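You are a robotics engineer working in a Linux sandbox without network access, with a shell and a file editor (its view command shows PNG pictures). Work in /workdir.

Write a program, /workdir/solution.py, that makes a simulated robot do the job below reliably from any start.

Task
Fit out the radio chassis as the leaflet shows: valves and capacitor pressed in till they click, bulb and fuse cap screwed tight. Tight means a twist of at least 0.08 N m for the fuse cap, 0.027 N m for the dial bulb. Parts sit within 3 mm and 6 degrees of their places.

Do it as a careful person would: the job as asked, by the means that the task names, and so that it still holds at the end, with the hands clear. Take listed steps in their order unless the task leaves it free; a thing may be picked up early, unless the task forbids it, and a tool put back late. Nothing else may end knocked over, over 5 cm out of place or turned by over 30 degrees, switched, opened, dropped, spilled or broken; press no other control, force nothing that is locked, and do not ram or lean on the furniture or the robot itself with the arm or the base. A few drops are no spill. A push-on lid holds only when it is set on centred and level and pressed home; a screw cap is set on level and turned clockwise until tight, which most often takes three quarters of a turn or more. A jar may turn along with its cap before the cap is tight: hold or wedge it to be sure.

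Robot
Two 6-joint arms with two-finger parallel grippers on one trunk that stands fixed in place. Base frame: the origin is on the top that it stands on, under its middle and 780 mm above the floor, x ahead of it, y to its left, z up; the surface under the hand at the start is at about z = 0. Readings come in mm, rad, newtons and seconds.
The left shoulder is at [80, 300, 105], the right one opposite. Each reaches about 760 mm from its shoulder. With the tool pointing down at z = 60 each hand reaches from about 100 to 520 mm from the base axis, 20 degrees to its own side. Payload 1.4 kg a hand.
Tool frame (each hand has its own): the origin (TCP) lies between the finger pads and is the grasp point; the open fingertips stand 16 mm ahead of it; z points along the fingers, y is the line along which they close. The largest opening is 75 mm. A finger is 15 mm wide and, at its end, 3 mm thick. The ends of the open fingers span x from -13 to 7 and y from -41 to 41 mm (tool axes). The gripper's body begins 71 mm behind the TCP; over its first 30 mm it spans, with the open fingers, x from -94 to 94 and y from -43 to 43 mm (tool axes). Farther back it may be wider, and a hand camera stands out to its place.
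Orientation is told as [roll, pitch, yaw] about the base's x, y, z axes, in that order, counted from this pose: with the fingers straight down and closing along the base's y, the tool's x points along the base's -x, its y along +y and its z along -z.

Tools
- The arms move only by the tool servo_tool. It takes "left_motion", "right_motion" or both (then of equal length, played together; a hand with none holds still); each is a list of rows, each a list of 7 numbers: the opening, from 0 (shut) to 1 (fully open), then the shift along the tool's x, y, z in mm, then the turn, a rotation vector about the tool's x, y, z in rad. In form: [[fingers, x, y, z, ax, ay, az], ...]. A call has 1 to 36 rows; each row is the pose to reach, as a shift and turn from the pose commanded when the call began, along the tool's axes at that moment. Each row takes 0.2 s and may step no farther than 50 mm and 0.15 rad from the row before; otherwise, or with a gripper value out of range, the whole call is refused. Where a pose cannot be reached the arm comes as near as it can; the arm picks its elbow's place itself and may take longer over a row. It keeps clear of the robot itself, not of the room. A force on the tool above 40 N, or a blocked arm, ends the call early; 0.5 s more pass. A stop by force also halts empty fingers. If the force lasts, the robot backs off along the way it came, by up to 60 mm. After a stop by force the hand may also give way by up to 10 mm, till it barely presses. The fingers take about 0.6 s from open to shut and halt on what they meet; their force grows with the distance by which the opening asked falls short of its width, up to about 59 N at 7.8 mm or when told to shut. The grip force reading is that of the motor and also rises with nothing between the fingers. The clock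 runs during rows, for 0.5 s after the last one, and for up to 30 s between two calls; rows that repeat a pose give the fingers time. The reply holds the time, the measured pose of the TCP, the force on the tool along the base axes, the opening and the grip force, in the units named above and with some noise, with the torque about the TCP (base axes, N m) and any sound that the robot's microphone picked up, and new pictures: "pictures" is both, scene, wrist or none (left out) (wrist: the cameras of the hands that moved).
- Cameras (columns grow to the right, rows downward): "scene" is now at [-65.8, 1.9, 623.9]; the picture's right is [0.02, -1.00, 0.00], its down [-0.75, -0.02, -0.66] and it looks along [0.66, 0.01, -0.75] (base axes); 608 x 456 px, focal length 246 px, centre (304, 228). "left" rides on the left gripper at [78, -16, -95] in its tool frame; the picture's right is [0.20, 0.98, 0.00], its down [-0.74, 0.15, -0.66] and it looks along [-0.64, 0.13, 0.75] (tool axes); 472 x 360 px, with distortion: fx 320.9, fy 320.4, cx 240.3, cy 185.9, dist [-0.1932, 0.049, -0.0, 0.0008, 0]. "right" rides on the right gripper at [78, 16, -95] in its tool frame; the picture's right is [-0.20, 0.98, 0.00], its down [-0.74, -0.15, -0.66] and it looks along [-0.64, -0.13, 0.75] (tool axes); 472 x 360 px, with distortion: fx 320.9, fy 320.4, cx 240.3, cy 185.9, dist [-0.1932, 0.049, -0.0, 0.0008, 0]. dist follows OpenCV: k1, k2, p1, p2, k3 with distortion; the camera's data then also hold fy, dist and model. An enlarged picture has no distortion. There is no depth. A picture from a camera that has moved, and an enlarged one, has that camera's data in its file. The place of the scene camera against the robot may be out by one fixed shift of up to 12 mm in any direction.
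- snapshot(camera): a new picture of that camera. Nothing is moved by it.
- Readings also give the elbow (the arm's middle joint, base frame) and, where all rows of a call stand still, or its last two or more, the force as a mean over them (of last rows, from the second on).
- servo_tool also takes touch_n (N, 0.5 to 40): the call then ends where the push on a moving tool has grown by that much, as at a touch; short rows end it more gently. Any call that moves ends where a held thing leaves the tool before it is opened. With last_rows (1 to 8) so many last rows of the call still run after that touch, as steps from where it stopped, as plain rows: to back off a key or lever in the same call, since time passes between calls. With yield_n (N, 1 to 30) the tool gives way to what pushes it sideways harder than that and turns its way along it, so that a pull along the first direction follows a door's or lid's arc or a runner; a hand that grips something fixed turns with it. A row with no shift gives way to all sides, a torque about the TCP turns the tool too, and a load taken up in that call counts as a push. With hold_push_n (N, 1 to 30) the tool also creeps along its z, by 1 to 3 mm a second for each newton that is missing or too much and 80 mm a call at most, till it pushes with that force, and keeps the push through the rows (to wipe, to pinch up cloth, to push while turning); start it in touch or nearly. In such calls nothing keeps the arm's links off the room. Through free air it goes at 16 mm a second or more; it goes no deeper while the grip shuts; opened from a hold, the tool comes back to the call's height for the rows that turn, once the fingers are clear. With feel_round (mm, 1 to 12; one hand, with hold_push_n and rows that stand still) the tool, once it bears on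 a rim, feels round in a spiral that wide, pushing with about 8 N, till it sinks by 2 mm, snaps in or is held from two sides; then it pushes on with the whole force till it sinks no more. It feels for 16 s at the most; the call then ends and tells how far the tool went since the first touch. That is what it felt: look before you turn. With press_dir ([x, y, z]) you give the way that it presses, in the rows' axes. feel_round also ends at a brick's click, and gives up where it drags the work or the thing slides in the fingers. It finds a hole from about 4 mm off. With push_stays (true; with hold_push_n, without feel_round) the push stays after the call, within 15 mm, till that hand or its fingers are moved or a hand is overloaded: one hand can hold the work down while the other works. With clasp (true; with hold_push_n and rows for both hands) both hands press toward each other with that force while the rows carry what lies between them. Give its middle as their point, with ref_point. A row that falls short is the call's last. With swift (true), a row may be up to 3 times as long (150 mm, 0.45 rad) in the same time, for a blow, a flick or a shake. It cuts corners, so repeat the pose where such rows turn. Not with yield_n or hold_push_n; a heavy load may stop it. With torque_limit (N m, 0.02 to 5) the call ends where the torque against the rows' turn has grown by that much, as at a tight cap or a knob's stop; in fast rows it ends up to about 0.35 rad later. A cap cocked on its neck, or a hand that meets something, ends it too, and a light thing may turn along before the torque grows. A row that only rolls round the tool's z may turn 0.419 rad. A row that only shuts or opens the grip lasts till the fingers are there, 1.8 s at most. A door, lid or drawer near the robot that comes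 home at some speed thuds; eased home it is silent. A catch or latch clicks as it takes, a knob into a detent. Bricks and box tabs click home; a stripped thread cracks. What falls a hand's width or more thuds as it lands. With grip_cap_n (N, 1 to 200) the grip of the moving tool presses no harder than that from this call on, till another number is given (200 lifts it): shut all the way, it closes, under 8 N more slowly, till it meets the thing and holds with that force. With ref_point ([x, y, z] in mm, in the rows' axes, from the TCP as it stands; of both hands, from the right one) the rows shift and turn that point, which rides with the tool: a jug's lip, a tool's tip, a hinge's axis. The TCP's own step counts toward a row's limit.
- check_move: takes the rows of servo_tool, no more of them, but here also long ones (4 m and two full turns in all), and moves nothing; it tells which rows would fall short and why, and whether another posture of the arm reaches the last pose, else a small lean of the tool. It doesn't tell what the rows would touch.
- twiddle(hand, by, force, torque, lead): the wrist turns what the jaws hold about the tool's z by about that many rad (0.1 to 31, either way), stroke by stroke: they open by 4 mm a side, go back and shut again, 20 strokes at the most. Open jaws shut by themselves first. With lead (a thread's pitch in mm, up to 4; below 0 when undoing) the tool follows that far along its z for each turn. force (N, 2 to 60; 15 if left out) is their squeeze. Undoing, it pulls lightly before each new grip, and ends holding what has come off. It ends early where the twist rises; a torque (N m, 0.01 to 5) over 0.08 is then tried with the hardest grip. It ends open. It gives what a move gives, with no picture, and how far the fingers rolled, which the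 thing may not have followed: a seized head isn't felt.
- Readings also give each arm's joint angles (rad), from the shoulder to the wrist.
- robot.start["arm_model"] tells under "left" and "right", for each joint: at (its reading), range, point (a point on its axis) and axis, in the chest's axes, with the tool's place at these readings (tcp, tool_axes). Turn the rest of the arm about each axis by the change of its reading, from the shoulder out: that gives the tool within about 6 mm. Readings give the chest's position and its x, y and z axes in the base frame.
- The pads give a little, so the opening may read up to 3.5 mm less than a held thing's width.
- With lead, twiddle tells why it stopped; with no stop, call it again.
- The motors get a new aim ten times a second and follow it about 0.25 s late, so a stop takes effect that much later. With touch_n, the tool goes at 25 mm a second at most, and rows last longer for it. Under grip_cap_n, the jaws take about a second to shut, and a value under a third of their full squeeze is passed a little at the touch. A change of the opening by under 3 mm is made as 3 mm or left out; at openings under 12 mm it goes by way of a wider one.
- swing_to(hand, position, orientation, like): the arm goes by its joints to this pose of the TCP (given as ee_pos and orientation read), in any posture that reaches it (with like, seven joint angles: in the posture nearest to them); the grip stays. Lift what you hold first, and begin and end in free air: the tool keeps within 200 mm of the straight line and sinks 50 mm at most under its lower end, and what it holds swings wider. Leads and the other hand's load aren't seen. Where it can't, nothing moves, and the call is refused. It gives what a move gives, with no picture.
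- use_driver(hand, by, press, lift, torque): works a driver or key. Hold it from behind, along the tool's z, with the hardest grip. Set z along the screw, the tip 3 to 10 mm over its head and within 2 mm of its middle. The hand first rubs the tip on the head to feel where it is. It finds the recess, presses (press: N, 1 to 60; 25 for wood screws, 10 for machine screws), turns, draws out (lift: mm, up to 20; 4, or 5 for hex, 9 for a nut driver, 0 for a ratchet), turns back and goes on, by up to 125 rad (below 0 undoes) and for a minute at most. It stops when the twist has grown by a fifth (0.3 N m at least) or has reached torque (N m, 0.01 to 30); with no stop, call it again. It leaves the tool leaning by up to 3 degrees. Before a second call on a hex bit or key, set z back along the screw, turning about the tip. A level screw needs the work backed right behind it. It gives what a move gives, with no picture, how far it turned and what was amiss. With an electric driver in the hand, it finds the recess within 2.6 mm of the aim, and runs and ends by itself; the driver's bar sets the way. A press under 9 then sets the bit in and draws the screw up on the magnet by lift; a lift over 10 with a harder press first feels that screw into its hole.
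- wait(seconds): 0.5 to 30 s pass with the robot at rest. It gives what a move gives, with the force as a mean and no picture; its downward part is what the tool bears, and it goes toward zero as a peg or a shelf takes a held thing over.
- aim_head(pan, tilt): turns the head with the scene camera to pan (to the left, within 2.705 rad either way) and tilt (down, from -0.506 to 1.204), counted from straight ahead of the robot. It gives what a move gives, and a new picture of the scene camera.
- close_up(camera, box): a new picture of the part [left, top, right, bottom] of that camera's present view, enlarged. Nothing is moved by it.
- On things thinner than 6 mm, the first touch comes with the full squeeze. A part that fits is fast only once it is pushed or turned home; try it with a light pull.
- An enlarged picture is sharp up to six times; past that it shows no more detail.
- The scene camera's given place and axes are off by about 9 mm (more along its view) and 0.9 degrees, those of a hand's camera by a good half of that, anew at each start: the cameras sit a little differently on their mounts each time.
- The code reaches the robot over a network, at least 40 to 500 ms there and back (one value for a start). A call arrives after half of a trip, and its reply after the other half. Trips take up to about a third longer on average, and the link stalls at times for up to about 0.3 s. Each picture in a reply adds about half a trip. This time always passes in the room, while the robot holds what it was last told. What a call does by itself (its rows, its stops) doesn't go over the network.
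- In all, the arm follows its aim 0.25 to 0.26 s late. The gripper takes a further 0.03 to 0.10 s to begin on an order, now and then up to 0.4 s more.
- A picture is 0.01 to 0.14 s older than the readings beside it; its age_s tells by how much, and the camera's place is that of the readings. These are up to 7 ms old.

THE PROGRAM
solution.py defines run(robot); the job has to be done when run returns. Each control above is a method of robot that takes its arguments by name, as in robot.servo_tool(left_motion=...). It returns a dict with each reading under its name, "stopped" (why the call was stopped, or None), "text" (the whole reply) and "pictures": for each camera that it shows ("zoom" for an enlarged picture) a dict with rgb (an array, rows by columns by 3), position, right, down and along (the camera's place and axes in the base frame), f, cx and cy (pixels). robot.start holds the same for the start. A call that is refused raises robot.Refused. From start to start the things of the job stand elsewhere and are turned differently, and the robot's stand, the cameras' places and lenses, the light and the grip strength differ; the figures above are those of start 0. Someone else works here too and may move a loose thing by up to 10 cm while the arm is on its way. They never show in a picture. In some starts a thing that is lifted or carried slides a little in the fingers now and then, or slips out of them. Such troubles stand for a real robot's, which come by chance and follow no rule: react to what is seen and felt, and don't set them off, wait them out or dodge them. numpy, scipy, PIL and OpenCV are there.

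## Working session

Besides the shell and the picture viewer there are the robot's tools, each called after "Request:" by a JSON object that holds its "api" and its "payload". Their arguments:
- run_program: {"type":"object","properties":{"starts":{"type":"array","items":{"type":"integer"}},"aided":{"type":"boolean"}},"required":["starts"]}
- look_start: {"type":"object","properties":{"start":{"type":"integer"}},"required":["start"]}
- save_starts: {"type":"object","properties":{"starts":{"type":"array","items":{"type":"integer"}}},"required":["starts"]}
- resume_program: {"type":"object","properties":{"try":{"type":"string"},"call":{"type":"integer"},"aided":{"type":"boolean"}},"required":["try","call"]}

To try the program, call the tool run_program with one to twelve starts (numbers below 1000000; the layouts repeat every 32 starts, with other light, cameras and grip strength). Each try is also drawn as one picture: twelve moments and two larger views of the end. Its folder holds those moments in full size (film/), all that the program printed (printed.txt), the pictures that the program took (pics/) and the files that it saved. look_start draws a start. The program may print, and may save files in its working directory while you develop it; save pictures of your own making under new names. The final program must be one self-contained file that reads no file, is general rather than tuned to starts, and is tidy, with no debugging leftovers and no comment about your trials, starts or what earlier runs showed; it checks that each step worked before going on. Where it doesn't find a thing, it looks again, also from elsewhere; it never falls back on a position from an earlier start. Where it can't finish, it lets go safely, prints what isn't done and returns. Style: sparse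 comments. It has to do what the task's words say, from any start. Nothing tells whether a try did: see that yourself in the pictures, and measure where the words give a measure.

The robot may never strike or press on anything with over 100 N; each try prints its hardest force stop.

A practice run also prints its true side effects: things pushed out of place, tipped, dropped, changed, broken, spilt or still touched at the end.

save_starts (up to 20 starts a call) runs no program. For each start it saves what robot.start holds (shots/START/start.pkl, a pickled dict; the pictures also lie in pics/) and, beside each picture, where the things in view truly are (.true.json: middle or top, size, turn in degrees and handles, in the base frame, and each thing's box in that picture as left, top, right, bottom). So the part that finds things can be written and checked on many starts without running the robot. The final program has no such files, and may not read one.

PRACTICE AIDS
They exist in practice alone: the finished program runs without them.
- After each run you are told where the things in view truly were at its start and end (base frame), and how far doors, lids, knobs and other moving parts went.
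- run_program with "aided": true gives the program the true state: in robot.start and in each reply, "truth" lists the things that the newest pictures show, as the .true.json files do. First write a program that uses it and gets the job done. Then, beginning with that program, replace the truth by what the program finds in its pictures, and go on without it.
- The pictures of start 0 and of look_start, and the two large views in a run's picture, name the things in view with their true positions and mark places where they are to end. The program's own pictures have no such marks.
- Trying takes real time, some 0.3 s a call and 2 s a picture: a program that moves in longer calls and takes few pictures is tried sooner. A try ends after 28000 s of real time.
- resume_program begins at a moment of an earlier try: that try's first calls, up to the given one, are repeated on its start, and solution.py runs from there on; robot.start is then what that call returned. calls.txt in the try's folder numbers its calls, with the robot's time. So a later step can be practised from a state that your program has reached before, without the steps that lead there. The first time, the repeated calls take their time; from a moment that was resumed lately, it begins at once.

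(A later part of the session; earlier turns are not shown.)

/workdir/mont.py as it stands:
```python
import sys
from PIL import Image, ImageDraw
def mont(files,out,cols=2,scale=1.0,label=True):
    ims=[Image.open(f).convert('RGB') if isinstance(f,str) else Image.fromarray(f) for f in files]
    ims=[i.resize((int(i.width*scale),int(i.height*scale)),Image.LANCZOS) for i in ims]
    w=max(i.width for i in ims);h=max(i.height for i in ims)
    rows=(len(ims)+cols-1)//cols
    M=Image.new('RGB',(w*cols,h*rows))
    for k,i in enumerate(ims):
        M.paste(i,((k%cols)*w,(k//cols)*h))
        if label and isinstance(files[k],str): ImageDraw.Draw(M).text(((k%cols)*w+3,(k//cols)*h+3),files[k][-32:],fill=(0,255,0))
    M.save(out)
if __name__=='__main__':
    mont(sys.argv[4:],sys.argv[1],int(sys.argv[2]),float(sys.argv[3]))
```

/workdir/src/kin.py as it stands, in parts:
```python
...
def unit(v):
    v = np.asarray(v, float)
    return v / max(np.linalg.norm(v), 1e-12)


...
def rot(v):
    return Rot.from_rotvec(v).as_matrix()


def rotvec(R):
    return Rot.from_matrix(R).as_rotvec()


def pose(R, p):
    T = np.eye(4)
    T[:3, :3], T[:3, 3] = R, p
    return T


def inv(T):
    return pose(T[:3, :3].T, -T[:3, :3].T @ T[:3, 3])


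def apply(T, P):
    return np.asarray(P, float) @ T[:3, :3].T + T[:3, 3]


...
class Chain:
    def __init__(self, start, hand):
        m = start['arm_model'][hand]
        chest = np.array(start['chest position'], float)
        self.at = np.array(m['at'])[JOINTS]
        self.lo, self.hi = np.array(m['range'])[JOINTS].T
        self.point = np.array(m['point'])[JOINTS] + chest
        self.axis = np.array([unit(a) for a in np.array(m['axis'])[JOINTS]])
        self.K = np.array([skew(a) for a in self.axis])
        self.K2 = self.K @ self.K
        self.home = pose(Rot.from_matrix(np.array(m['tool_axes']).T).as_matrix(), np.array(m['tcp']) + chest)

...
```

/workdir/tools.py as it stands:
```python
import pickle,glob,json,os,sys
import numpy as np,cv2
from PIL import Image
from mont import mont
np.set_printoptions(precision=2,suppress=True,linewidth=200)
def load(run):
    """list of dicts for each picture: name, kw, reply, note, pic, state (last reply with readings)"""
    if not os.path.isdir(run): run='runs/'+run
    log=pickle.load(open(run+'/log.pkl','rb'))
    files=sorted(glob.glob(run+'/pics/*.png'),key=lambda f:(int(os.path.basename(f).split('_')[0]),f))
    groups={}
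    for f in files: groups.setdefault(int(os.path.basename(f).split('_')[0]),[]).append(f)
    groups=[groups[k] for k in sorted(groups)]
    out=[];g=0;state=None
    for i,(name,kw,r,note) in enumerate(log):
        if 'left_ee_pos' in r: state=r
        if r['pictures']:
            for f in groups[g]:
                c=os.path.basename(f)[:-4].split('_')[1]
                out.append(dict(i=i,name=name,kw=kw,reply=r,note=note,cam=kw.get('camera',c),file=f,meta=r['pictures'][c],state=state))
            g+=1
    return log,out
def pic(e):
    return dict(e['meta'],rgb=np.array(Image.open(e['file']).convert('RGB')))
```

```bash
cd /workdir; cat > src/vis.py <<'E'
import cv2
from scipy.spatial import ConvexHull


def shifted(x):
    return pose(rot(x[3:6]), x[:3])


def twist_of(T):
    return np.r_[T[:3, 3], rotvec(T[:3, :3])]


def camera_pose(pic):
    R = np.array([pic['right'], pic['down'], pic['along']], float).T
    return pose(Rot.from_matrix(R).as_matrix(), pic['position'])


class View:
    """An undistorted picture. T is the camera's pose in the chassis frame, given its pose as read."""

    def __init__(self, pic):
        self.rgb = np.asarray(pic['rgb'], np.float32)
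        self.h, self.w = self.rgb.shape[:2]
        self.f = pic['f']
        self.c = np.array([pic['cx'], pic['cy']]) - 0.5
        self.given = camera_pose(pic)
        self.T = self.given
        self.tone = np.log(cv2.GaussianBlur(self.rgb, (0, 0), 0.7) + 30)
        self.blind = None
        self.cache = {}

    def pixels(self, Pc):
        return self.c + self.f * Pc[..., :2] / np.maximum(Pc[..., 2:], 1.0)

    def project(self, P):
        return self.pixels(apply(inv(self.T), P))

    def rays(self, uv):
        uv = np.asarray(uv, float)
        return np.concatenate([(uv - self.c) / self.f, np.ones(uv.shape[:-1] + (1,))], -1) @ self.T[:3, :3].T

    def on_plane(self, uv, z):
        d = self.rays(uv)
        return self.T[:3, 3] + d * ((z - self.T[2, 3]) / np.minimum(d[..., 2:], -1e-6))

    def shows(self, uv, border=2):
        ok = (uv[..., 0] > border) & (uv[..., 0] < self.w - 1 - border)
        ok &= (uv[..., 1] > border) & (uv[..., 1] < self.h - 1 - border)
        if self.blind is not None:
            ok &= self.lookup(self.blind, uv) == 0
        return ok

    def lookup(self, image, uv):
        return image[np.clip(uv[..., 1] + 0.5, 0, self.h - 1).astype(int), np.clip(uv[..., 0] + 0.5, 0, self.w - 1).astype(int)]

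    def edges_along(self, uv, normal, reach):
        """The strongest edges on each normal: their offsets in pixels and their strengths in 0..1."""
        s = np.arange(-np.ceil(reach) - 2, np.ceil(reach) + 3)
        line = uv[:, None] + s[None, :, None] * normal[:, None]
        along = normal[:, None, ::-1] * [1, -1]
        prof = sum(cv2.remap(self.tone, (line + k * along).astype(np.float32), None, cv2.INTER_LINEAR,
                             borderMode=cv2.BORDER_REPLICATE) for k in (-2, -1, 0, 1, 2)) / 5
        d = prof[:, 2:] - prof[:, :-2]
        grey = d.mean(2, keepdims=True)
        mag = np.sqrt(grey[..., 0] ** 2 + 2 * ((d - grey) ** 2).sum(2))
        a, b, c = mag[:, :-2], mag[:, 1:-1], mag[:, 2:]
        peak = np.where((b > a) & (b >= c), b, 0)
        at = s[2:-2] + np.clip(0.5 * (a - c) / np.minimum(a - 2 * b + c, -1e-9), -0.5, 0.5)
        best = np.argsort(-peak, 1)[:, :6]
        peak = np.take_along_axis(peak, best, 1)
        return np.take_along_axis(at, best, 1), peak ** 2 / (peak ** 2 + 0.07 ** 2)

    def oriented(self, spread):
        """For each of 12 normal directions, how strong an edge lies within about `spread` pixels."""
        spread = int(round(spread))
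        if spread not in self.cache:
            tone = cv2.GaussianBlur(self.tone, (0, 0), 0.8)
            grey = tone.mean(2, keepdims=True)
            tone = grey / 3 ** 0.5 + 2 ** 0.5 * (tone - grey)
            gx, gy = (cv2.Sobel(tone, cv2.CV_32F, *k, scale=0.25) for k in ((1, 0), (0, 1)))
            xx, yy, xy = (cv2.GaussianBlur((p * q).sum(2), (0, 0), 1.0) for p, q in ((gx, gx), (gy, gy), (gx, gy)))
            power, angle = np.hypot(xx - yy, 2 * xy), np.arctan2(2 * xy, xx - yy)
            strength = power / (power + 0.045 ** 2)
            disc = cv2.getStructuringElement(cv2.MORPH_ELLIPSE, (2 * spread + 1,) * 2)
            maps = []
            for k in range(12):
                m = (strength * np.exp(3.0 * (np.cos(angle - k * np.pi / 6) - 1))).astype(np.float32)
                maps.append(cv2.blur(cv2.dilate(m, disc), (spread // 2 * 2 + 1,) * 2))
            self.cache[spread] = np.stack(maps, -1)
        return self.cache[spread]

    def edge_support(self, uv, tangent, spread):
        k = np.round(np.arctan2(tangent[..., 0], -tangent[..., 1]) * 12 / np.pi).astype(int) % 12
        v = np.clip(uv[..., 1] + 0.5, 0, self.h - 1).astype(int)
        return self.oriented(spread)[v, np.clip(uv[..., 0] + 0.5, 0, self.w - 1).astype(int), k]


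class Block:
    """A convex body, for hiding what lies behind it."""

    def __init__(self, points):
        self.points = np.asarray(points, float)
        self.planes = np.unique(ConvexHull(self.points).equations.round(4), axis=0)
        self.centre = (self.points.max(0) + self.points.min(0)) / 2
        self.radius = np.linalg.norm(self.points - self.centre, axis=1).max()

    def hides(self, P, eye, grow=-0.4):
        d = eye - P
        t = np.clip(((self.centre - P) * d).sum(1) / (d * d).sum(1), 0, 1)
        near = np.linalg.norm(P + t[:, None] * d - self.centre, axis=1) < self.radius + grow
        hit = np.zeros(len(P), bool)
        if near.any():
            out = P[near] @ self.planes[:, :3].T + self.planes[:, 3] - grow
            rate = d[near] @ self.planes[:, :3].T
            t = -out / np.where(np.abs(rate) < 1e-9, 1e-9, rate)
            enter = np.where(rate < 0, t, 0).max(1)
            leave = np.where(rate >= 0, t, 1).min(1)
            hit[near] = np.maximum(enter, 0) < np.minimum(leave, 1)
        return hit

    def distance(self, P):
        return (P @ self.planes[:, :3].T + self.planes[:, 3]).max(1)


def circle(r, z, step, centre=(0, 0)):
    a = np.linspace(0, 2 * np.pi, max(8, int(2 * np.pi * r / step)), endpoint=False)
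    out = np.c_[np.cos(a), np.sin(a), 0 * a]
    return r * out + [centre[0], centre[1], z], np.c_[-out[:, 1], out[:, 0], 0 * a], out


def segment(a, b, step):
    a, b = np.asarray(a, float), np.asarray(b, float)
    n = max(1, int(np.linalg.norm(b - a) / step))
    return a + ((np.arange(n) + 0.5) / n)[:, None] * (b - a), np.tile(unit(b - a), (n, 1))


def corners(lo, hi):
    return np.array([[x, y, z] for x in (lo[0], hi[0]) for y in (lo[1], hi[1]) for z in (lo[2], hi[2])], float)


def box_edges(lo, hi, eye, step):
    """The edges of a box that border a face turned to the eye."""
    ends, lines = (lo, hi), []
    for k in range(3):
        i, j = (k + 1) % 3, (k + 2) % 3
        for si in (0, 1):
            for sj in (0, 1):
                if (eye[i] - ends[si][i]) * (si - 0.5) > 0 or (eye[j] - ends[sj][j]) * (sj - 0.5) > 0:
                    a, b = np.array(lo, float), np.array(hi, float)
                    a[i] = b[i] = ends[si][i]
                    a[j] = b[j] = ends[sj][j]
                    lines.append(segment(a, b, step))
    return lines


def lathe_edges(profile, marks, eye, step):
    """Outline of a turned body (profile: height, radius) and its marked circles, as seen from the eye."""
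    lines, across, bearing = [], np.hypot(eye[0], eye[1]) + 1e-9, np.arctan2(eye[1], eye[0])
    normals = [unit([z1 - z0, r0 - r1]) for (z0, r0), (z1, r1) in zip(profile, profile[1:])]
    for (z0, r0), (z1, r1), (nr, nz) in zip(profile, profile[1:], normals):
        c = (r0 - nz * (eye[2] - z0) / nr) / across if abs(nr) > 1e-6 else 2
        if abs(c) < 1:
            for a in (bearing + np.arccos(c), bearing - np.arccos(c)):
                lines.append(segment([r0 * np.cos(a), r0 * np.sin(a), z0], [r1 * np.cos(a), r1 * np.sin(a), z1], step))
    for (z, r), before, after in zip(profile[1:], normals, normals[1:]):
        P, tangent, out = circle(r, z, step)
        radial = out @ eye - r
        one, other = (n[0] * radial + n[1] * (eye[2] - z) > 0 for n in (before, after))
        keep = one | other if z in marks else one ^ other
        lines.append((P[keep], tangent[keep]))
    return lines


def joined(lines):
    return np.vstack([P for P, _ in lines]), np.vstack([t for _, t in lines])


def hidden(P, eye, bodies, grow=-0.4):
    """Which points are covered by any of the bodies, given as (block, its pose)."""
    gone = np.zeros(len(P), bool)
    for block, T in bodies:
        back = inv(T)
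        gone |= block.hides(apply(back, P), apply(back, eye), grow)
    return gone


class Fit:
    """Moves model contours onto picture edges, from coarse to fine, under a Gaussian prior.

    sights: (view, contour) pairs, contour(eye, step) giving points and tangents in the body's frame.
    place(x): the body's pose in the camera of each sight. prior(x): whitened residuals.
    """

    def __init__(self, sights, place, prior, x, widths, step=2.0):
        self.x = np.array(x, float)
        for width in widths:
            found = [self.gather(view, contour, T, width, step) for (view, contour), T in zip(sights, place(self.x))]
            for shrink in (1.0, 1.0, 0.7, 0.7):
                self.step(found, place, prior, width * shrink)
        self.found = [self.gather(view, contour, T, widths[-1], step) for (view, contour), T in zip(sights, place(self.x))]
        self.hits = [(power * np.exp(-0.5 * (at / max(1.0, 0.45 * scale)) ** 2)).max(1, initial=0)
                     for _, _, _, _, at, power, scale in self.found]
        self.count = sum(len(h) for h in self.hits)
        self.score = sum(h.sum() for h in self.hits) / max(self.count, 20)

    @staticmethod
    def gather(view, contour, T, width, step):
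        P, tangent = contour(inv(T)[:3, 3], step)
        Pc = apply(T, P)
        uv = view.pixels(Pc)
        d = view.pixels(apply(T, P + 0.1 * tangent)) - uv
        length = np.linalg.norm(d, axis=1)
        ok = view.shows(uv, 3) & (Pc[:, 2] > 20) & (length > 0.025 * view.f / np.maximum(Pc[:, 2], 20))
        if not ok.any():
            return view, P[ok], uv[ok], uv[ok], np.zeros((0, 1)), np.zeros((0, 1)), 1.0
        normal = d[ok, ::-1] * [1, -1] / length[ok, None]
        scale = view.f / np.median(Pc[ok, 2])
        at, power = view.edges_along(uv[ok], normal, max(2.5, 2.5 * width * scale))
        return view, P[ok], uv[ok], normal, at, power, scale

    def step(self, found, place, prior, width):
        def offsets(x):
            return np.concatenate([((view.pixels(apply(T, P)) - uv) * normal).sum(1)
                                   for (view, P, uv, normal, *_), T in zip(found, place(x))] + [prior(x)])

        now = offsets(self.x)
        aim, weight, start = np.zeros(len(now)), np.ones(len(now)), 0
        for _, P, _, _, at, power, scale in found:
            part = slice(start, start + len(P))
            start += len(P)
            sigma = max(0.8, width * scale)
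            w = power * np.exp(-0.5 * ((at - now[part, None]) / sigma) ** 2)
            total = w.sum(1)
            aim[part] = (w * at).sum(1) / (total + 1e-12)
            weight[part] = total / (total + 0.25) / (2 * sigma) ** 2
        J = np.array([(offsets(self.x + 1e-4 * e) - now) / 1e-4 for e in np.eye(len(self.x))]).T
        self.information = (J * weight[:, None]).T @ J + 1e-9 * np.eye(len(self.x))
        self.x = self.x + np.linalg.solve(self.information, J.T @ (weight * (aim - now)))
E
cat > cal_chassis.py <<'E'
exec(open('src/kin.py').read());exec(open('src/vis.py').read())
from tools import *
from scipy.optimize import least_squares
G=dict(top=54,W=162,D=80,fx=-39,f0=126,fs=56.5,bx=42,yl=43.5,yb=-18.5,yr=-78,h=8,
 ro_l=20.4,ri_l=16.4,ro_b=19.3,ri_b=15.3,ro_r=17.4,ri_r=13.4,ro_s=15,ri_s=11.3,so=15.4,si=13.4,sh=8,
 fux=48,fuy=-137,fuh=18,fuo=10.1,fui=7.1,bux=-5,buy=-147,buh=10,buo=7.9,bui=5.2,rvx=73.5,rvy=154.6,rvr=2.4,rvh=1,tx0=24,tx1=60,ty0=88.5,ty1=155,th=109)
def tube(x,y,ro,ri,z0,z1,eye,step):
    e=eye-[x,y,0];L=[]
    L.append(circle(ro,z1,step,(x,y))[:2]);L.append(circle(ri,z1,step,(x,y))[:2])
    P,t,o=circle(ro,z0,step,(x,y));k=o@e>ro;L.append((P[k],t[k]))
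    P,t,o=circle(ri,z0,step,(x,y));Q=P+(eye-P)*((z1-z0)/(eye[2]-z0));k=np.hypot(Q[:,0]-x,Q[:,1]-y)<ri-0.5;L.append((P[k],t[k]))
    return L
def model(G,eye,step,G0=None):
    # sampling fixed by G0, positions by G
    g=type('g',(),G);L=[];top=g.top
    def circ(x,y,r,z,n):
        a=np.linspace(0,2*np.pi,n,endpoint=False);o=np.c_[np.cos(a),np.sin(a),0*a];return r*o+[x,y,z],np.c_[-o[:,1],o[:,0],0*a],o
    def seg(a,b,n,ok=True):
        a,b=np.array(a,float),np.array(b,float);L.append((a+((np.arange(n)+.5)/n)[:,None]*(b-a),np.tile(unit(b-a),(n,1)),np.full(n,ok)))
    def tube(x,y,ro,ri,h,n):
        e=eye-[x,y,0]
        for r in (ro,ri):
            P,t,o=circ(x,y,r,top+h,n);L.append((P,t,np.ones(n,bool)))
        P,t,o=circ(x,y,ro,top,n);L.append((P,t,o@e>ro))
        P,t,o=circ(x,y,ri,top,n);Q=P+(eye-P)*(h/(eye[2]-top));L.append((P,t,np.hypot(Q[:,0]-x,Q[:,1]-y)<ri-.5))
    tube(g.bx,g.yl,g.ro_l,g.ri_l,g.h,40);tube(g.bx,g.yb,g.ro_b,g.ri_b,g.h,40);tube(g.bx,g.yr,g.ro_r,g.ri_r,g.h,40)
    for k in (0,2,4): tube(g.fx,g.f0-k*g.fs,g.ro_s,g.ri_s,g.h,32)
    tube(g.fux,g.fuy,g.fuo,g.fui,g.fuh,24);tube(g.bux,g.buy,g.buo,g.bui,g.buh,20)
    for k in (1,3):
        y=g.f0-k*g.fs
        for s in (g.so,g.si):
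            for a in (-1,1):
                seg([g.fx+a*s,y-s,top+g.sh],[g.fx+a*s,y+s,top+g.sh],8);seg([g.fx-s,y+a*s,top+g.sh],[g.fx+s,y+a*s,top+g.sh],8)
        s=g.so;seg([g.fx-s,y-s,top],[g.fx-s,y+s,top],8,eye[0]<g.fx-s-20)
    for a in (-1,1):
        seg([a*g.D,-g.W,top],[a*g.D,g.W,top],40);seg([-g.D,a*g.W,top],[g.D,a*g.W,top],20)
        for y in np.linspace(-g.rvy,g.rvy,6):
            P,t,o=circ(a*g.rvx,y,g.rvr,top+g.rvh,8);L.append((P,t,np.ones(8,bool)))
    seg([g.tx0,g.ty0,g.th],[g.tx0,g.ty1,g.th],16);seg([g.tx1,g.ty0,g.th],[g.tx1,g.ty1,g.th],16)
    for y,ok in ((g.ty0,eye[1]<g.ty0),(g.ty1,eye[1]>g.ty1)):
        seg([g.tx0,y,g.th],[g.tx1,y,g.th],8);seg([g.tx0,y,top],[g.tx0,y,g.th],12);seg([g.tx1,y,top],[g.tx1,y,g.th],12,ok)
    return [np.concatenate([l[i] for l in L]) for i in range(3)]
TR=Block(corners([24,88.5,54],[60,155,109]));TR2=Block(corners([10,100,62],[74,143,101]))
def contour(eye,step):
    P,t,k=model(G,eye,step);k=k&~TR.hides(P,eye,-2)&~TR2.hides(P,eye,0);return P[k],t[k]
def coarse(v,contour,span=45):
    P,t=contour(v.T[:3,3],3);Pc=apply(inv(v.T),P);Tc=t@v.T[:3,:3]
    uv=v.pixels(Pc);d=v.pixels(Pc+.1*Tc)-uv;k=v.shows(uv,-30)&(Pc[:,2]>20);Pc,Tc=Pc[k][::3],Tc[k][::3]
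    best=(-1,None)
    for rz in np.radians([-4,-2,0,2,4]):
      for rx in np.radians(np.arange(-8,8.1,.8)):
        Rs=Rot.from_rotvec([[rx,ry,rz] for ry in np.radians(np.arange(-8,8.1,.8))]).as_matrix()
        Q=np.einsum('kij,ni->knj',Rs,Pc);uv=v.pixels(Q);d=v.pixels(Q+.1*Tc)-uv;ok=v.shows(uv)
        s=((v.edge_support(uv,d,2)-.4)*ok).sum(1)
        if s.max()>best[0]:best=(s.max(),Rs[s.argmax()])
    v.T=v.T@pose(best[1],[0,0,0])
def locate(views,widths):
    T0=views[0].T;c=pose(np.eye(3),[0,0,0])
    f=Fit([(v,contour) for v in views],lambda x:[inv(T0@shifted(x))]*len(views),lambda x:x/np.r_[15,15,15,.05,.05,.05],np.zeros(6),widths)
    for v in views:v.T=T0@shifted(f.x)
    return f
def draw(f,k=0,scale=1):
    v,P,uv,n,at,pw,sc=f.found[k];im=cv2.resize(v.rgb.astype(np.uint8),None,fx=scale,fy=scale,interpolation=cv2.INTER_CUBIC)
    for p,h in zip(uv,f.hits[k]): cv2.circle(im,tuple(((p+.5)*scale-.5).round().astype(int)),1,(0,255,0) if h>.4 else (255,0,255),-1)
    return im
def darkmask(v):
    g=cv2.GaussianBlur(v.rgb.max(2),(0,0),1.5);return None
if __name__=='__main__':
    groups=[];ims=[]
    for run,cy in (('004_start0',20),('004_start4',-80)):
        log,Ps=load(run);W=pose(np.eye(3),[-390,-cy,0])
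        vs=[View(pic(e)) for e in Ps if e['note']=='tiles'][:4]
        for v in vs:v.T=W@v.given
        coarse(vs[0],contour)
        for v in vs:v.T=vs[0].T
        f=locate(vs,[4,2,1,.5]);print(run,f.score,f.count,twist_of(inv(W@vs[0].given)@vs[0].T));groups.append((vs,run,None));ims.append(draw(f,0))
        C=[e for e in Ps if e['note']=='calib']
        for a,b in zip(C[::2],C[1::2]):
            vs=[View(pic(a)),View(pic(b))]
            for v in vs:v.T=W@v.given
            coarse(vs[0],contour);vs[1].T=vs[0].T
            f=locate(vs,[5,4,3,2,1.5,1,.5]);d=twist_of(inv(W@vs[0].given)@vs[0].T);print(a['cam'],round(f.score,2),f.count,d[:3],np.degrees(d[3:]))
            groups.append((vs,run,a));ims.append(draw(f,0))
    pickle.dump([([v.T for v in vs],run,a) for vs,run,a in groups],open('tmp/loc.pkl','wb'))
    mont(ims[:12],'tmp/a.png',4,0.8)
E
time python3 cal_chassis.py
```

```text
004_start0 0.7568466588135806 3014 [-3.97  7.75 -5.34 -0.   -0.   -0.  ]
left 0.6 1945 [11.41  2.54  7.44] [ 2.91 -0.65  2.62]
left 0.68 1932 [11.98  1.92  9.52] [ 2.89 -0.7   2.89]
left 0.67 1952 [11.77  1.36 13.74] [1.33 0.28 4.35]
left 0.74 1749 [13.02 -2.53  9.26] [ 2.62 -0.91  3.77]
left 0.62 1987 [10.02  3.35  4.88] [ 2.9  -1.69  1.43]
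left 0.74 1811 [11.69 -1.48  6.55] [ 2.82 -2.58  1.33]
left 0.76 1565 [10.05  1.23 13.03] [1.18 0.42 4.2 ]
left 0.75 2021 [12.66 -0.87 11.22] [ 1.93 -0.23  4.32]
left 0.53 1447 [12.21  1.44 11.15] [ 1.99 -0.11  3.7 ]
left 0.68 987 [9.1  4.71 9.31] [ 3.96 -0.15  3.56]
left 0.75 1187 [14.56 -3.28  9.14] [ 2.8  -0.91  3.54]
left 0.6 1916 [10.68  2.3   8.02] [ 2.95 -0.76  2.76]
right 0.65 1881 [  4.64  -0.73 -13.14] [-2.32 -3.46  0.54]
right 0.69 2003 [  5.71  -1.76 -11.26] [-2.41 -3.3   0.64]
right 0.67 2056 [  3.68  -5.36 -13.64] [-2.7  -1.77  2.23]
right 0.72 1842 [  6.07  -1.28 -14.49] [-2.55 -2.9   1.16]
right 0.54 2176 [  2.03   3.53 -13.16] [-0.56 -3.48 -0.04]
right 0.71 2050 [  6.3    5.54 -11.6 ] [-0.74 -4.17  0.09]
right 0.77 1665 [  0.06  -4.65 -13.2 ] [-2.48 -1.43  1.99]
right 0.76 2050 [  6.76  -3.54 -15.06] [-2.7  -2.27  1.88]
right 0.59 1605 [  5.    -5.71 -11.57] [-3.04 -2.78  1.24]
right 0.75 1059 [  5.35  -0.98 -13.05] [-2.42 -2.91  0.95]
right 0.74 1116 [  7.88  -1.62 -13.4 ] [-2.45 -2.83  0.85]
right 0.66 1818 [  4.85  -0.89 -12.6 ] [-2.32 -3.47  0.56]
004_start4 0.7578566507769244 2933 [-4.27 10.39  2.37  0.   -0.02 -0.  ]
left 0.48 1671 [ 9.7   5.74 -0.03] [3.03 0.76 3.26]
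left 0.5 1889 [12.66  3.56  5.34] [2.99 0.33 2.75]
left 0.57 1619 [ 9.95 -0.74 11.82] [0.53 0.99 4.19]
left 0.63 1769 [12.54 -3.64  5.62] [ 2.37 -0.06  4.05]
left 0.46 1774 [10.2   6.73 -2.78] [ 3.73 -0.71  1.67]
left 0.61 1870 [14.08  2.89  1.13] [ 3.95 -2.12  1.44]
left 0.67 1256 [ 8.82 -1.61 10.73] [0.26 1.11 4.08]
left 0.66 1924 [11.12 -1.76  9.7 ] [1.2  0.73 4.26]
left 0.36 1198 [4.93 2.5  2.17] [1.75 2.19 3.78]
left 0.61 943 [12.54  1.44  6.72] [ 3.4  -0.07  3.49]
left 0.67 1508 [14.81 -4.77  7.15] [ 2.84 -0.12  3.63]
left 0.48 1662 [9.2  5.33 0.53] [3.11 0.57 3.37]
right 0.64 2011 [ 2.38 -0.42 -1.05] [ 4.18 -3.07  1.78]
right 0.75 1942 [ 0.62  0.32 -0.96] [ 4.1  -3.17  1.33]
right 0.67 2100 [ 0.76 -0.29  8.89] [ 1.4  -4.59 -1.17]
right 0.73 1827 [-1.11 -5.99  1.07] [ 3.8  -3.22  0.16]
right 0.58 2166 [ 2.25 -1.79 -4.57] [ 3.92 -0.9   4.62]
right 0.73 1823 [ 2.03 -7.37 -5.69] [ 4.03 -0.26  3.73]
right 0.76 1806 [ 5.56 -0.32  8.6 ] [ 1.3  -5.12 -0.79]
right 0.74 1984 [-1.45 -2.69  4.58] [ 2.45 -4.04 -0.96]
right 0.54 1496 [1.13 1.12 2.91] [ 2.87 -4.25 -0.06]
right 0.73 1087 [ 0.47 -4.03  1.56] [ 3.98 -3.05  0.86]
right 0.71 940 [-2.79 -6.69 -1.17] [ 3.9  -3.16  0.57]
right 0.65 2011 [ 2.11 -0.49 -0.76] [ 4.18 -2.96  1.74]
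real	0m32.027s
user	0m29.841s
sys	0m2.062s
```

View /workdir/tmp/a.png

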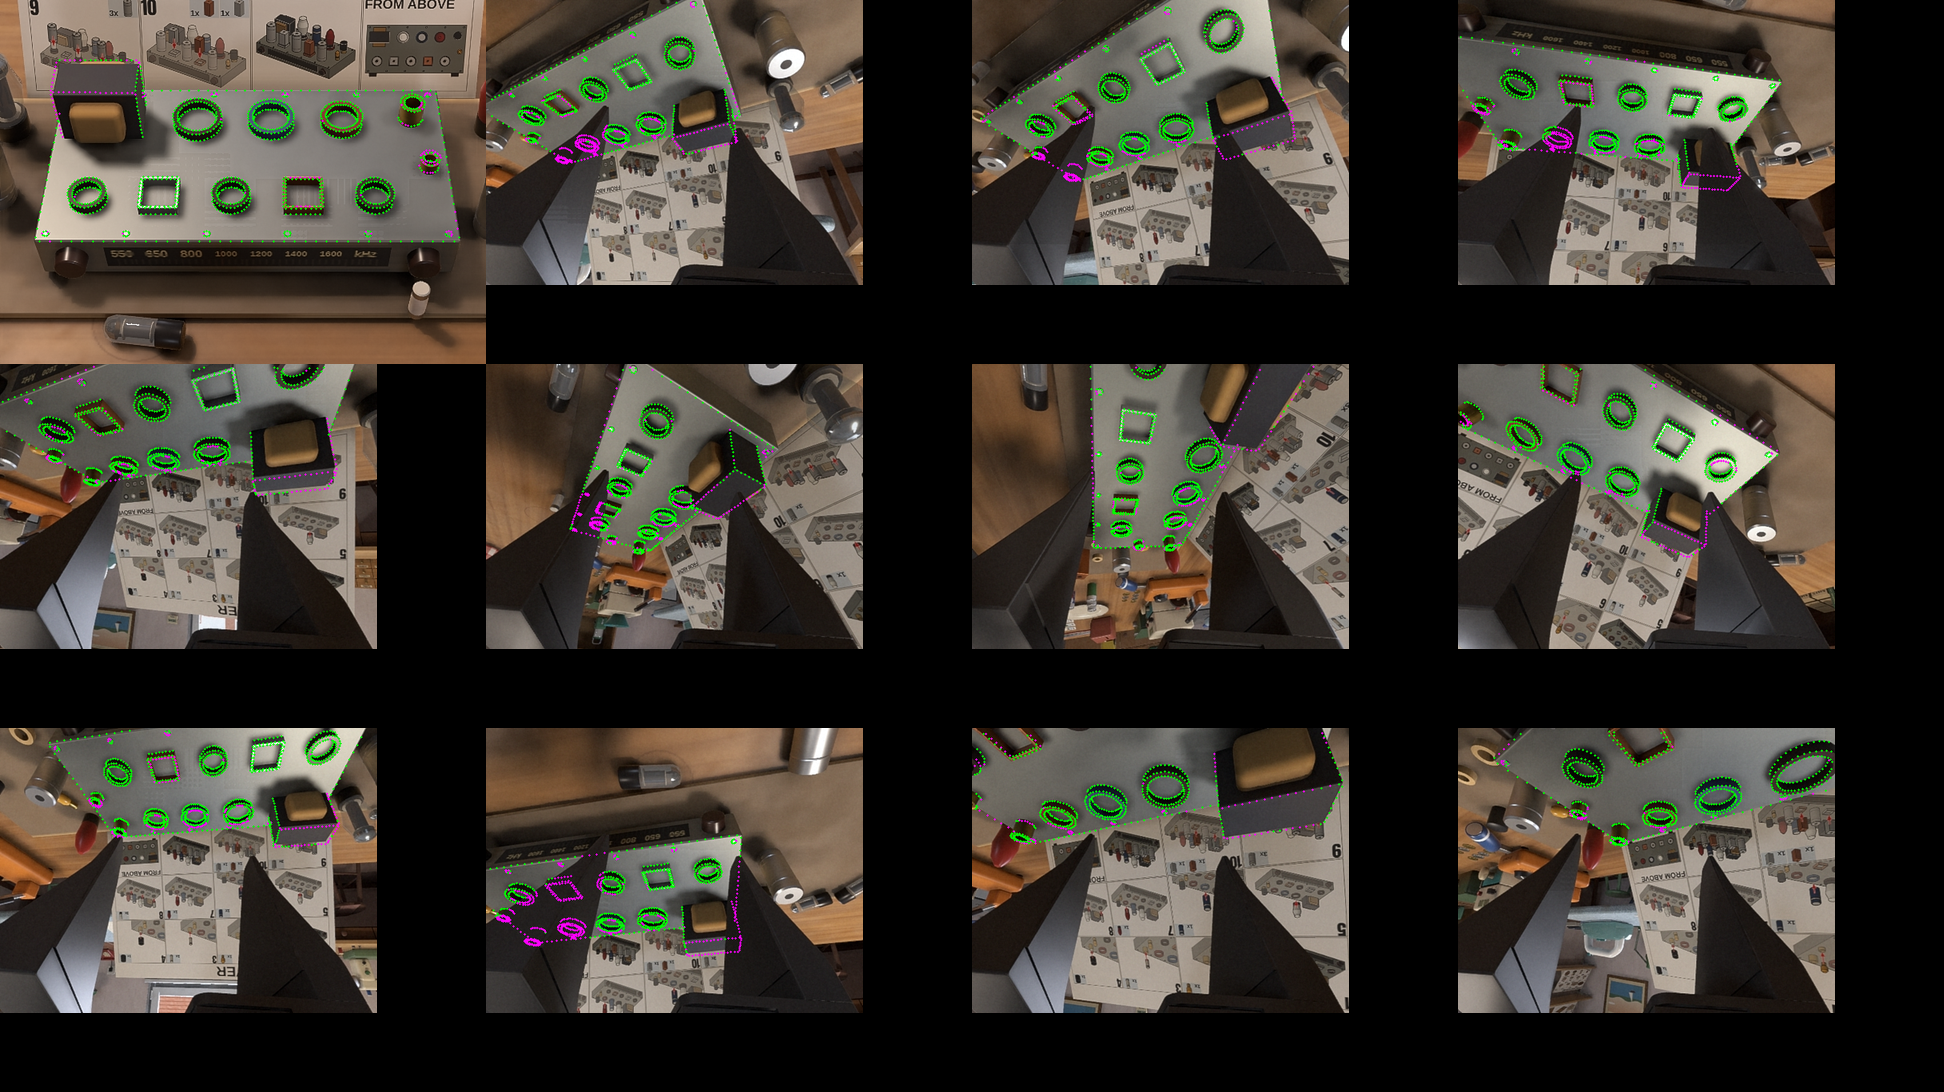

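```bash
cd /workdir; cat > cal2.py <<'E'
exec(open('cal_chassis.py').read().split("if __name__")[0])
loc=pickle.load(open('tmp/loc.pkl','rb'));groups=[]
runs={r:load(r)[1] for r in ('004_start0','004_start4')}
for Ts,run,a in loc:
    Ps=runs[run]
    if a is None: es=[e for e in Ps if e['note']=='tiles'][:4]
    else:
        k=[e['file'] for e in Ps].index(a['file']);es=Ps[k:k+2]
    vs=[View(pic(e)) for e in es]
    for v in vs:v.T=Ts[0]
    groups.append(vs)
G.update(th=107,tx0=24,tx1=57,ty1=154,buh=9)
keys=[k for k in G if k not in('W','top')]
pp=np.zeros(2)
for width in (2,2,1.5,1,1,.7,.5,.4,.4):
    ng=len(keys)+2;H=np.eye(ng)*1e-3;b=np.zeros(ng);back=[]
    for vs in groups:
        Js=[];rs=[];ws=[]
        for v in vs:
            eye=v.T[:3,3];P,t,k=model(G,eye,2);k=k&~TR.hides(P,eye,-4)&~TR2.hides(P,eye,0)
            uv=v.project(P);d=v.project(P+.1*t)-uv;k&=v.shows(uv,3)&(np.linalg.norm(d,axis=1)>.03)
            n=d[k,::-1]*[1,-1];n/=np.linalg.norm(n,axis=1)[:,None];uv=uv[k]
            sc=v.f/np.linalg.norm(P[k]-eye,axis=1).mean();sig=max(.7,width*sc)
            at,pw=v.edges_along(uv,n,3*sig);w=pw*np.exp(-.5*(at/sig)**2);tot=w.sum(1)
            rs.append((w*at).sum(1)/(tot+1e-9));ws.append(tot/(tot+.25)*min(1,sc/2))
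            J=[((v.project(model(dict(G,**{q:G[q]+.01}),eye,2)[0][k])-uv)*n).sum(1)/.01 for q in keys]+[n[:,0],n[:,1]]
            J+=[((v.pixels(apply(inv(v.T@shifted(1e-5*e)),P[k]))-uv)*n).sum(1)/1e-5 for e in np.eye(6)]
            Js.append(np.array(J).T)
        J=np.vstack(Js);r=np.concatenate(rs);w=np.concatenate(ws);A=(J*w[:,None]).T@J;g=J.T@(w*r)
        Ci=np.linalg.inv(A[ng:,ng:]);H+=A[:ng,:ng]-A[:ng,ng:]@Ci@A[ng:,:ng];b+=g[:ng]-A[:ng,ng:]@Ci@g[ng:];back.append((Ci,A[ng:,:ng],g[ng:]))
    H[-1,-1]+=1e9;H[-2,-2]+=1e9
    dx=np.linalg.solve(H,b)
    for q,d in zip(keys,dx):G[q]+=d
    for vs,(Ci,B,g) in zip(groups,back):
        T=vs[0].T@shifted(Ci@(g-B@dx))
        for v in vs:v.T=T
    print(width,np.sqrt((w*r*r).sum()/w.sum()))
print({k:round(float(v),2) for k,v in G.items()})
pickle.dump(([([vs[0].T],r,a) for vs,(_,r,a) in zip(groups,loc)],G),open('tmp/loc2.pkl','wb'))
f=locate(groups[0],[.5]);f2=locate(groups[4],[.5]);mont([draw(f,1,1.5),draw(f,2,1.5),draw(f,3,1.5),draw(f2,1,1.9)],'tmp/a.png',2,1)
E
time python3 cal2.py
```

```text
2 1.0095556661557652
2 0.7977864982514479
1.5 0.6516102255526398
1 0.6211472511382278
1 0.5412098289570667
0.7 0.4861080986740207
0.5 0.44315426451273615
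0.4 0.4293117756163395
0.4 0.420781632657887
{'top': 54.0, 'W': 162.0, 'D': 79.43, 'fx': -39.68, 'f0': 125.77, 'fs': 56.37, 'bx': 40.92, 'yl': 43.23, 'yb': -18.18, 'yr': -77.57, 'h': 8.47, 'ro_l': 20.27, 'ri_l': 16.76, 'ro_b': 18.86, 'ri_b': 15.14, 'ro_r': 17.34, 'ri_r': 13.65, 'ro_s': 14.79, 'ri_s': 11.23, 'so': 15.03, 'si': 14.16, 'sh': 7.23, 'fux': 45.89, 'fuy': -135.95, 'fuh': 19.72, 'fuo': 9.96, 'fui': 6.38, 'bux': -7.39, 'buy': -145.97, 'buh': 9.58, 'buo': 7.46, 'bui': 4.97, 'rvx': 72.81, 'rvy': 153.97, 'rvr': 2.19, 'rvh': 0.74, 'tx0': 23.35, 'tx1': 58.59, 'ty0': 88.83, 'ty1': 153.65, 'th': 105.5}
real	2m2.495s
user	2m44.131s
sys	0m0.690s
```

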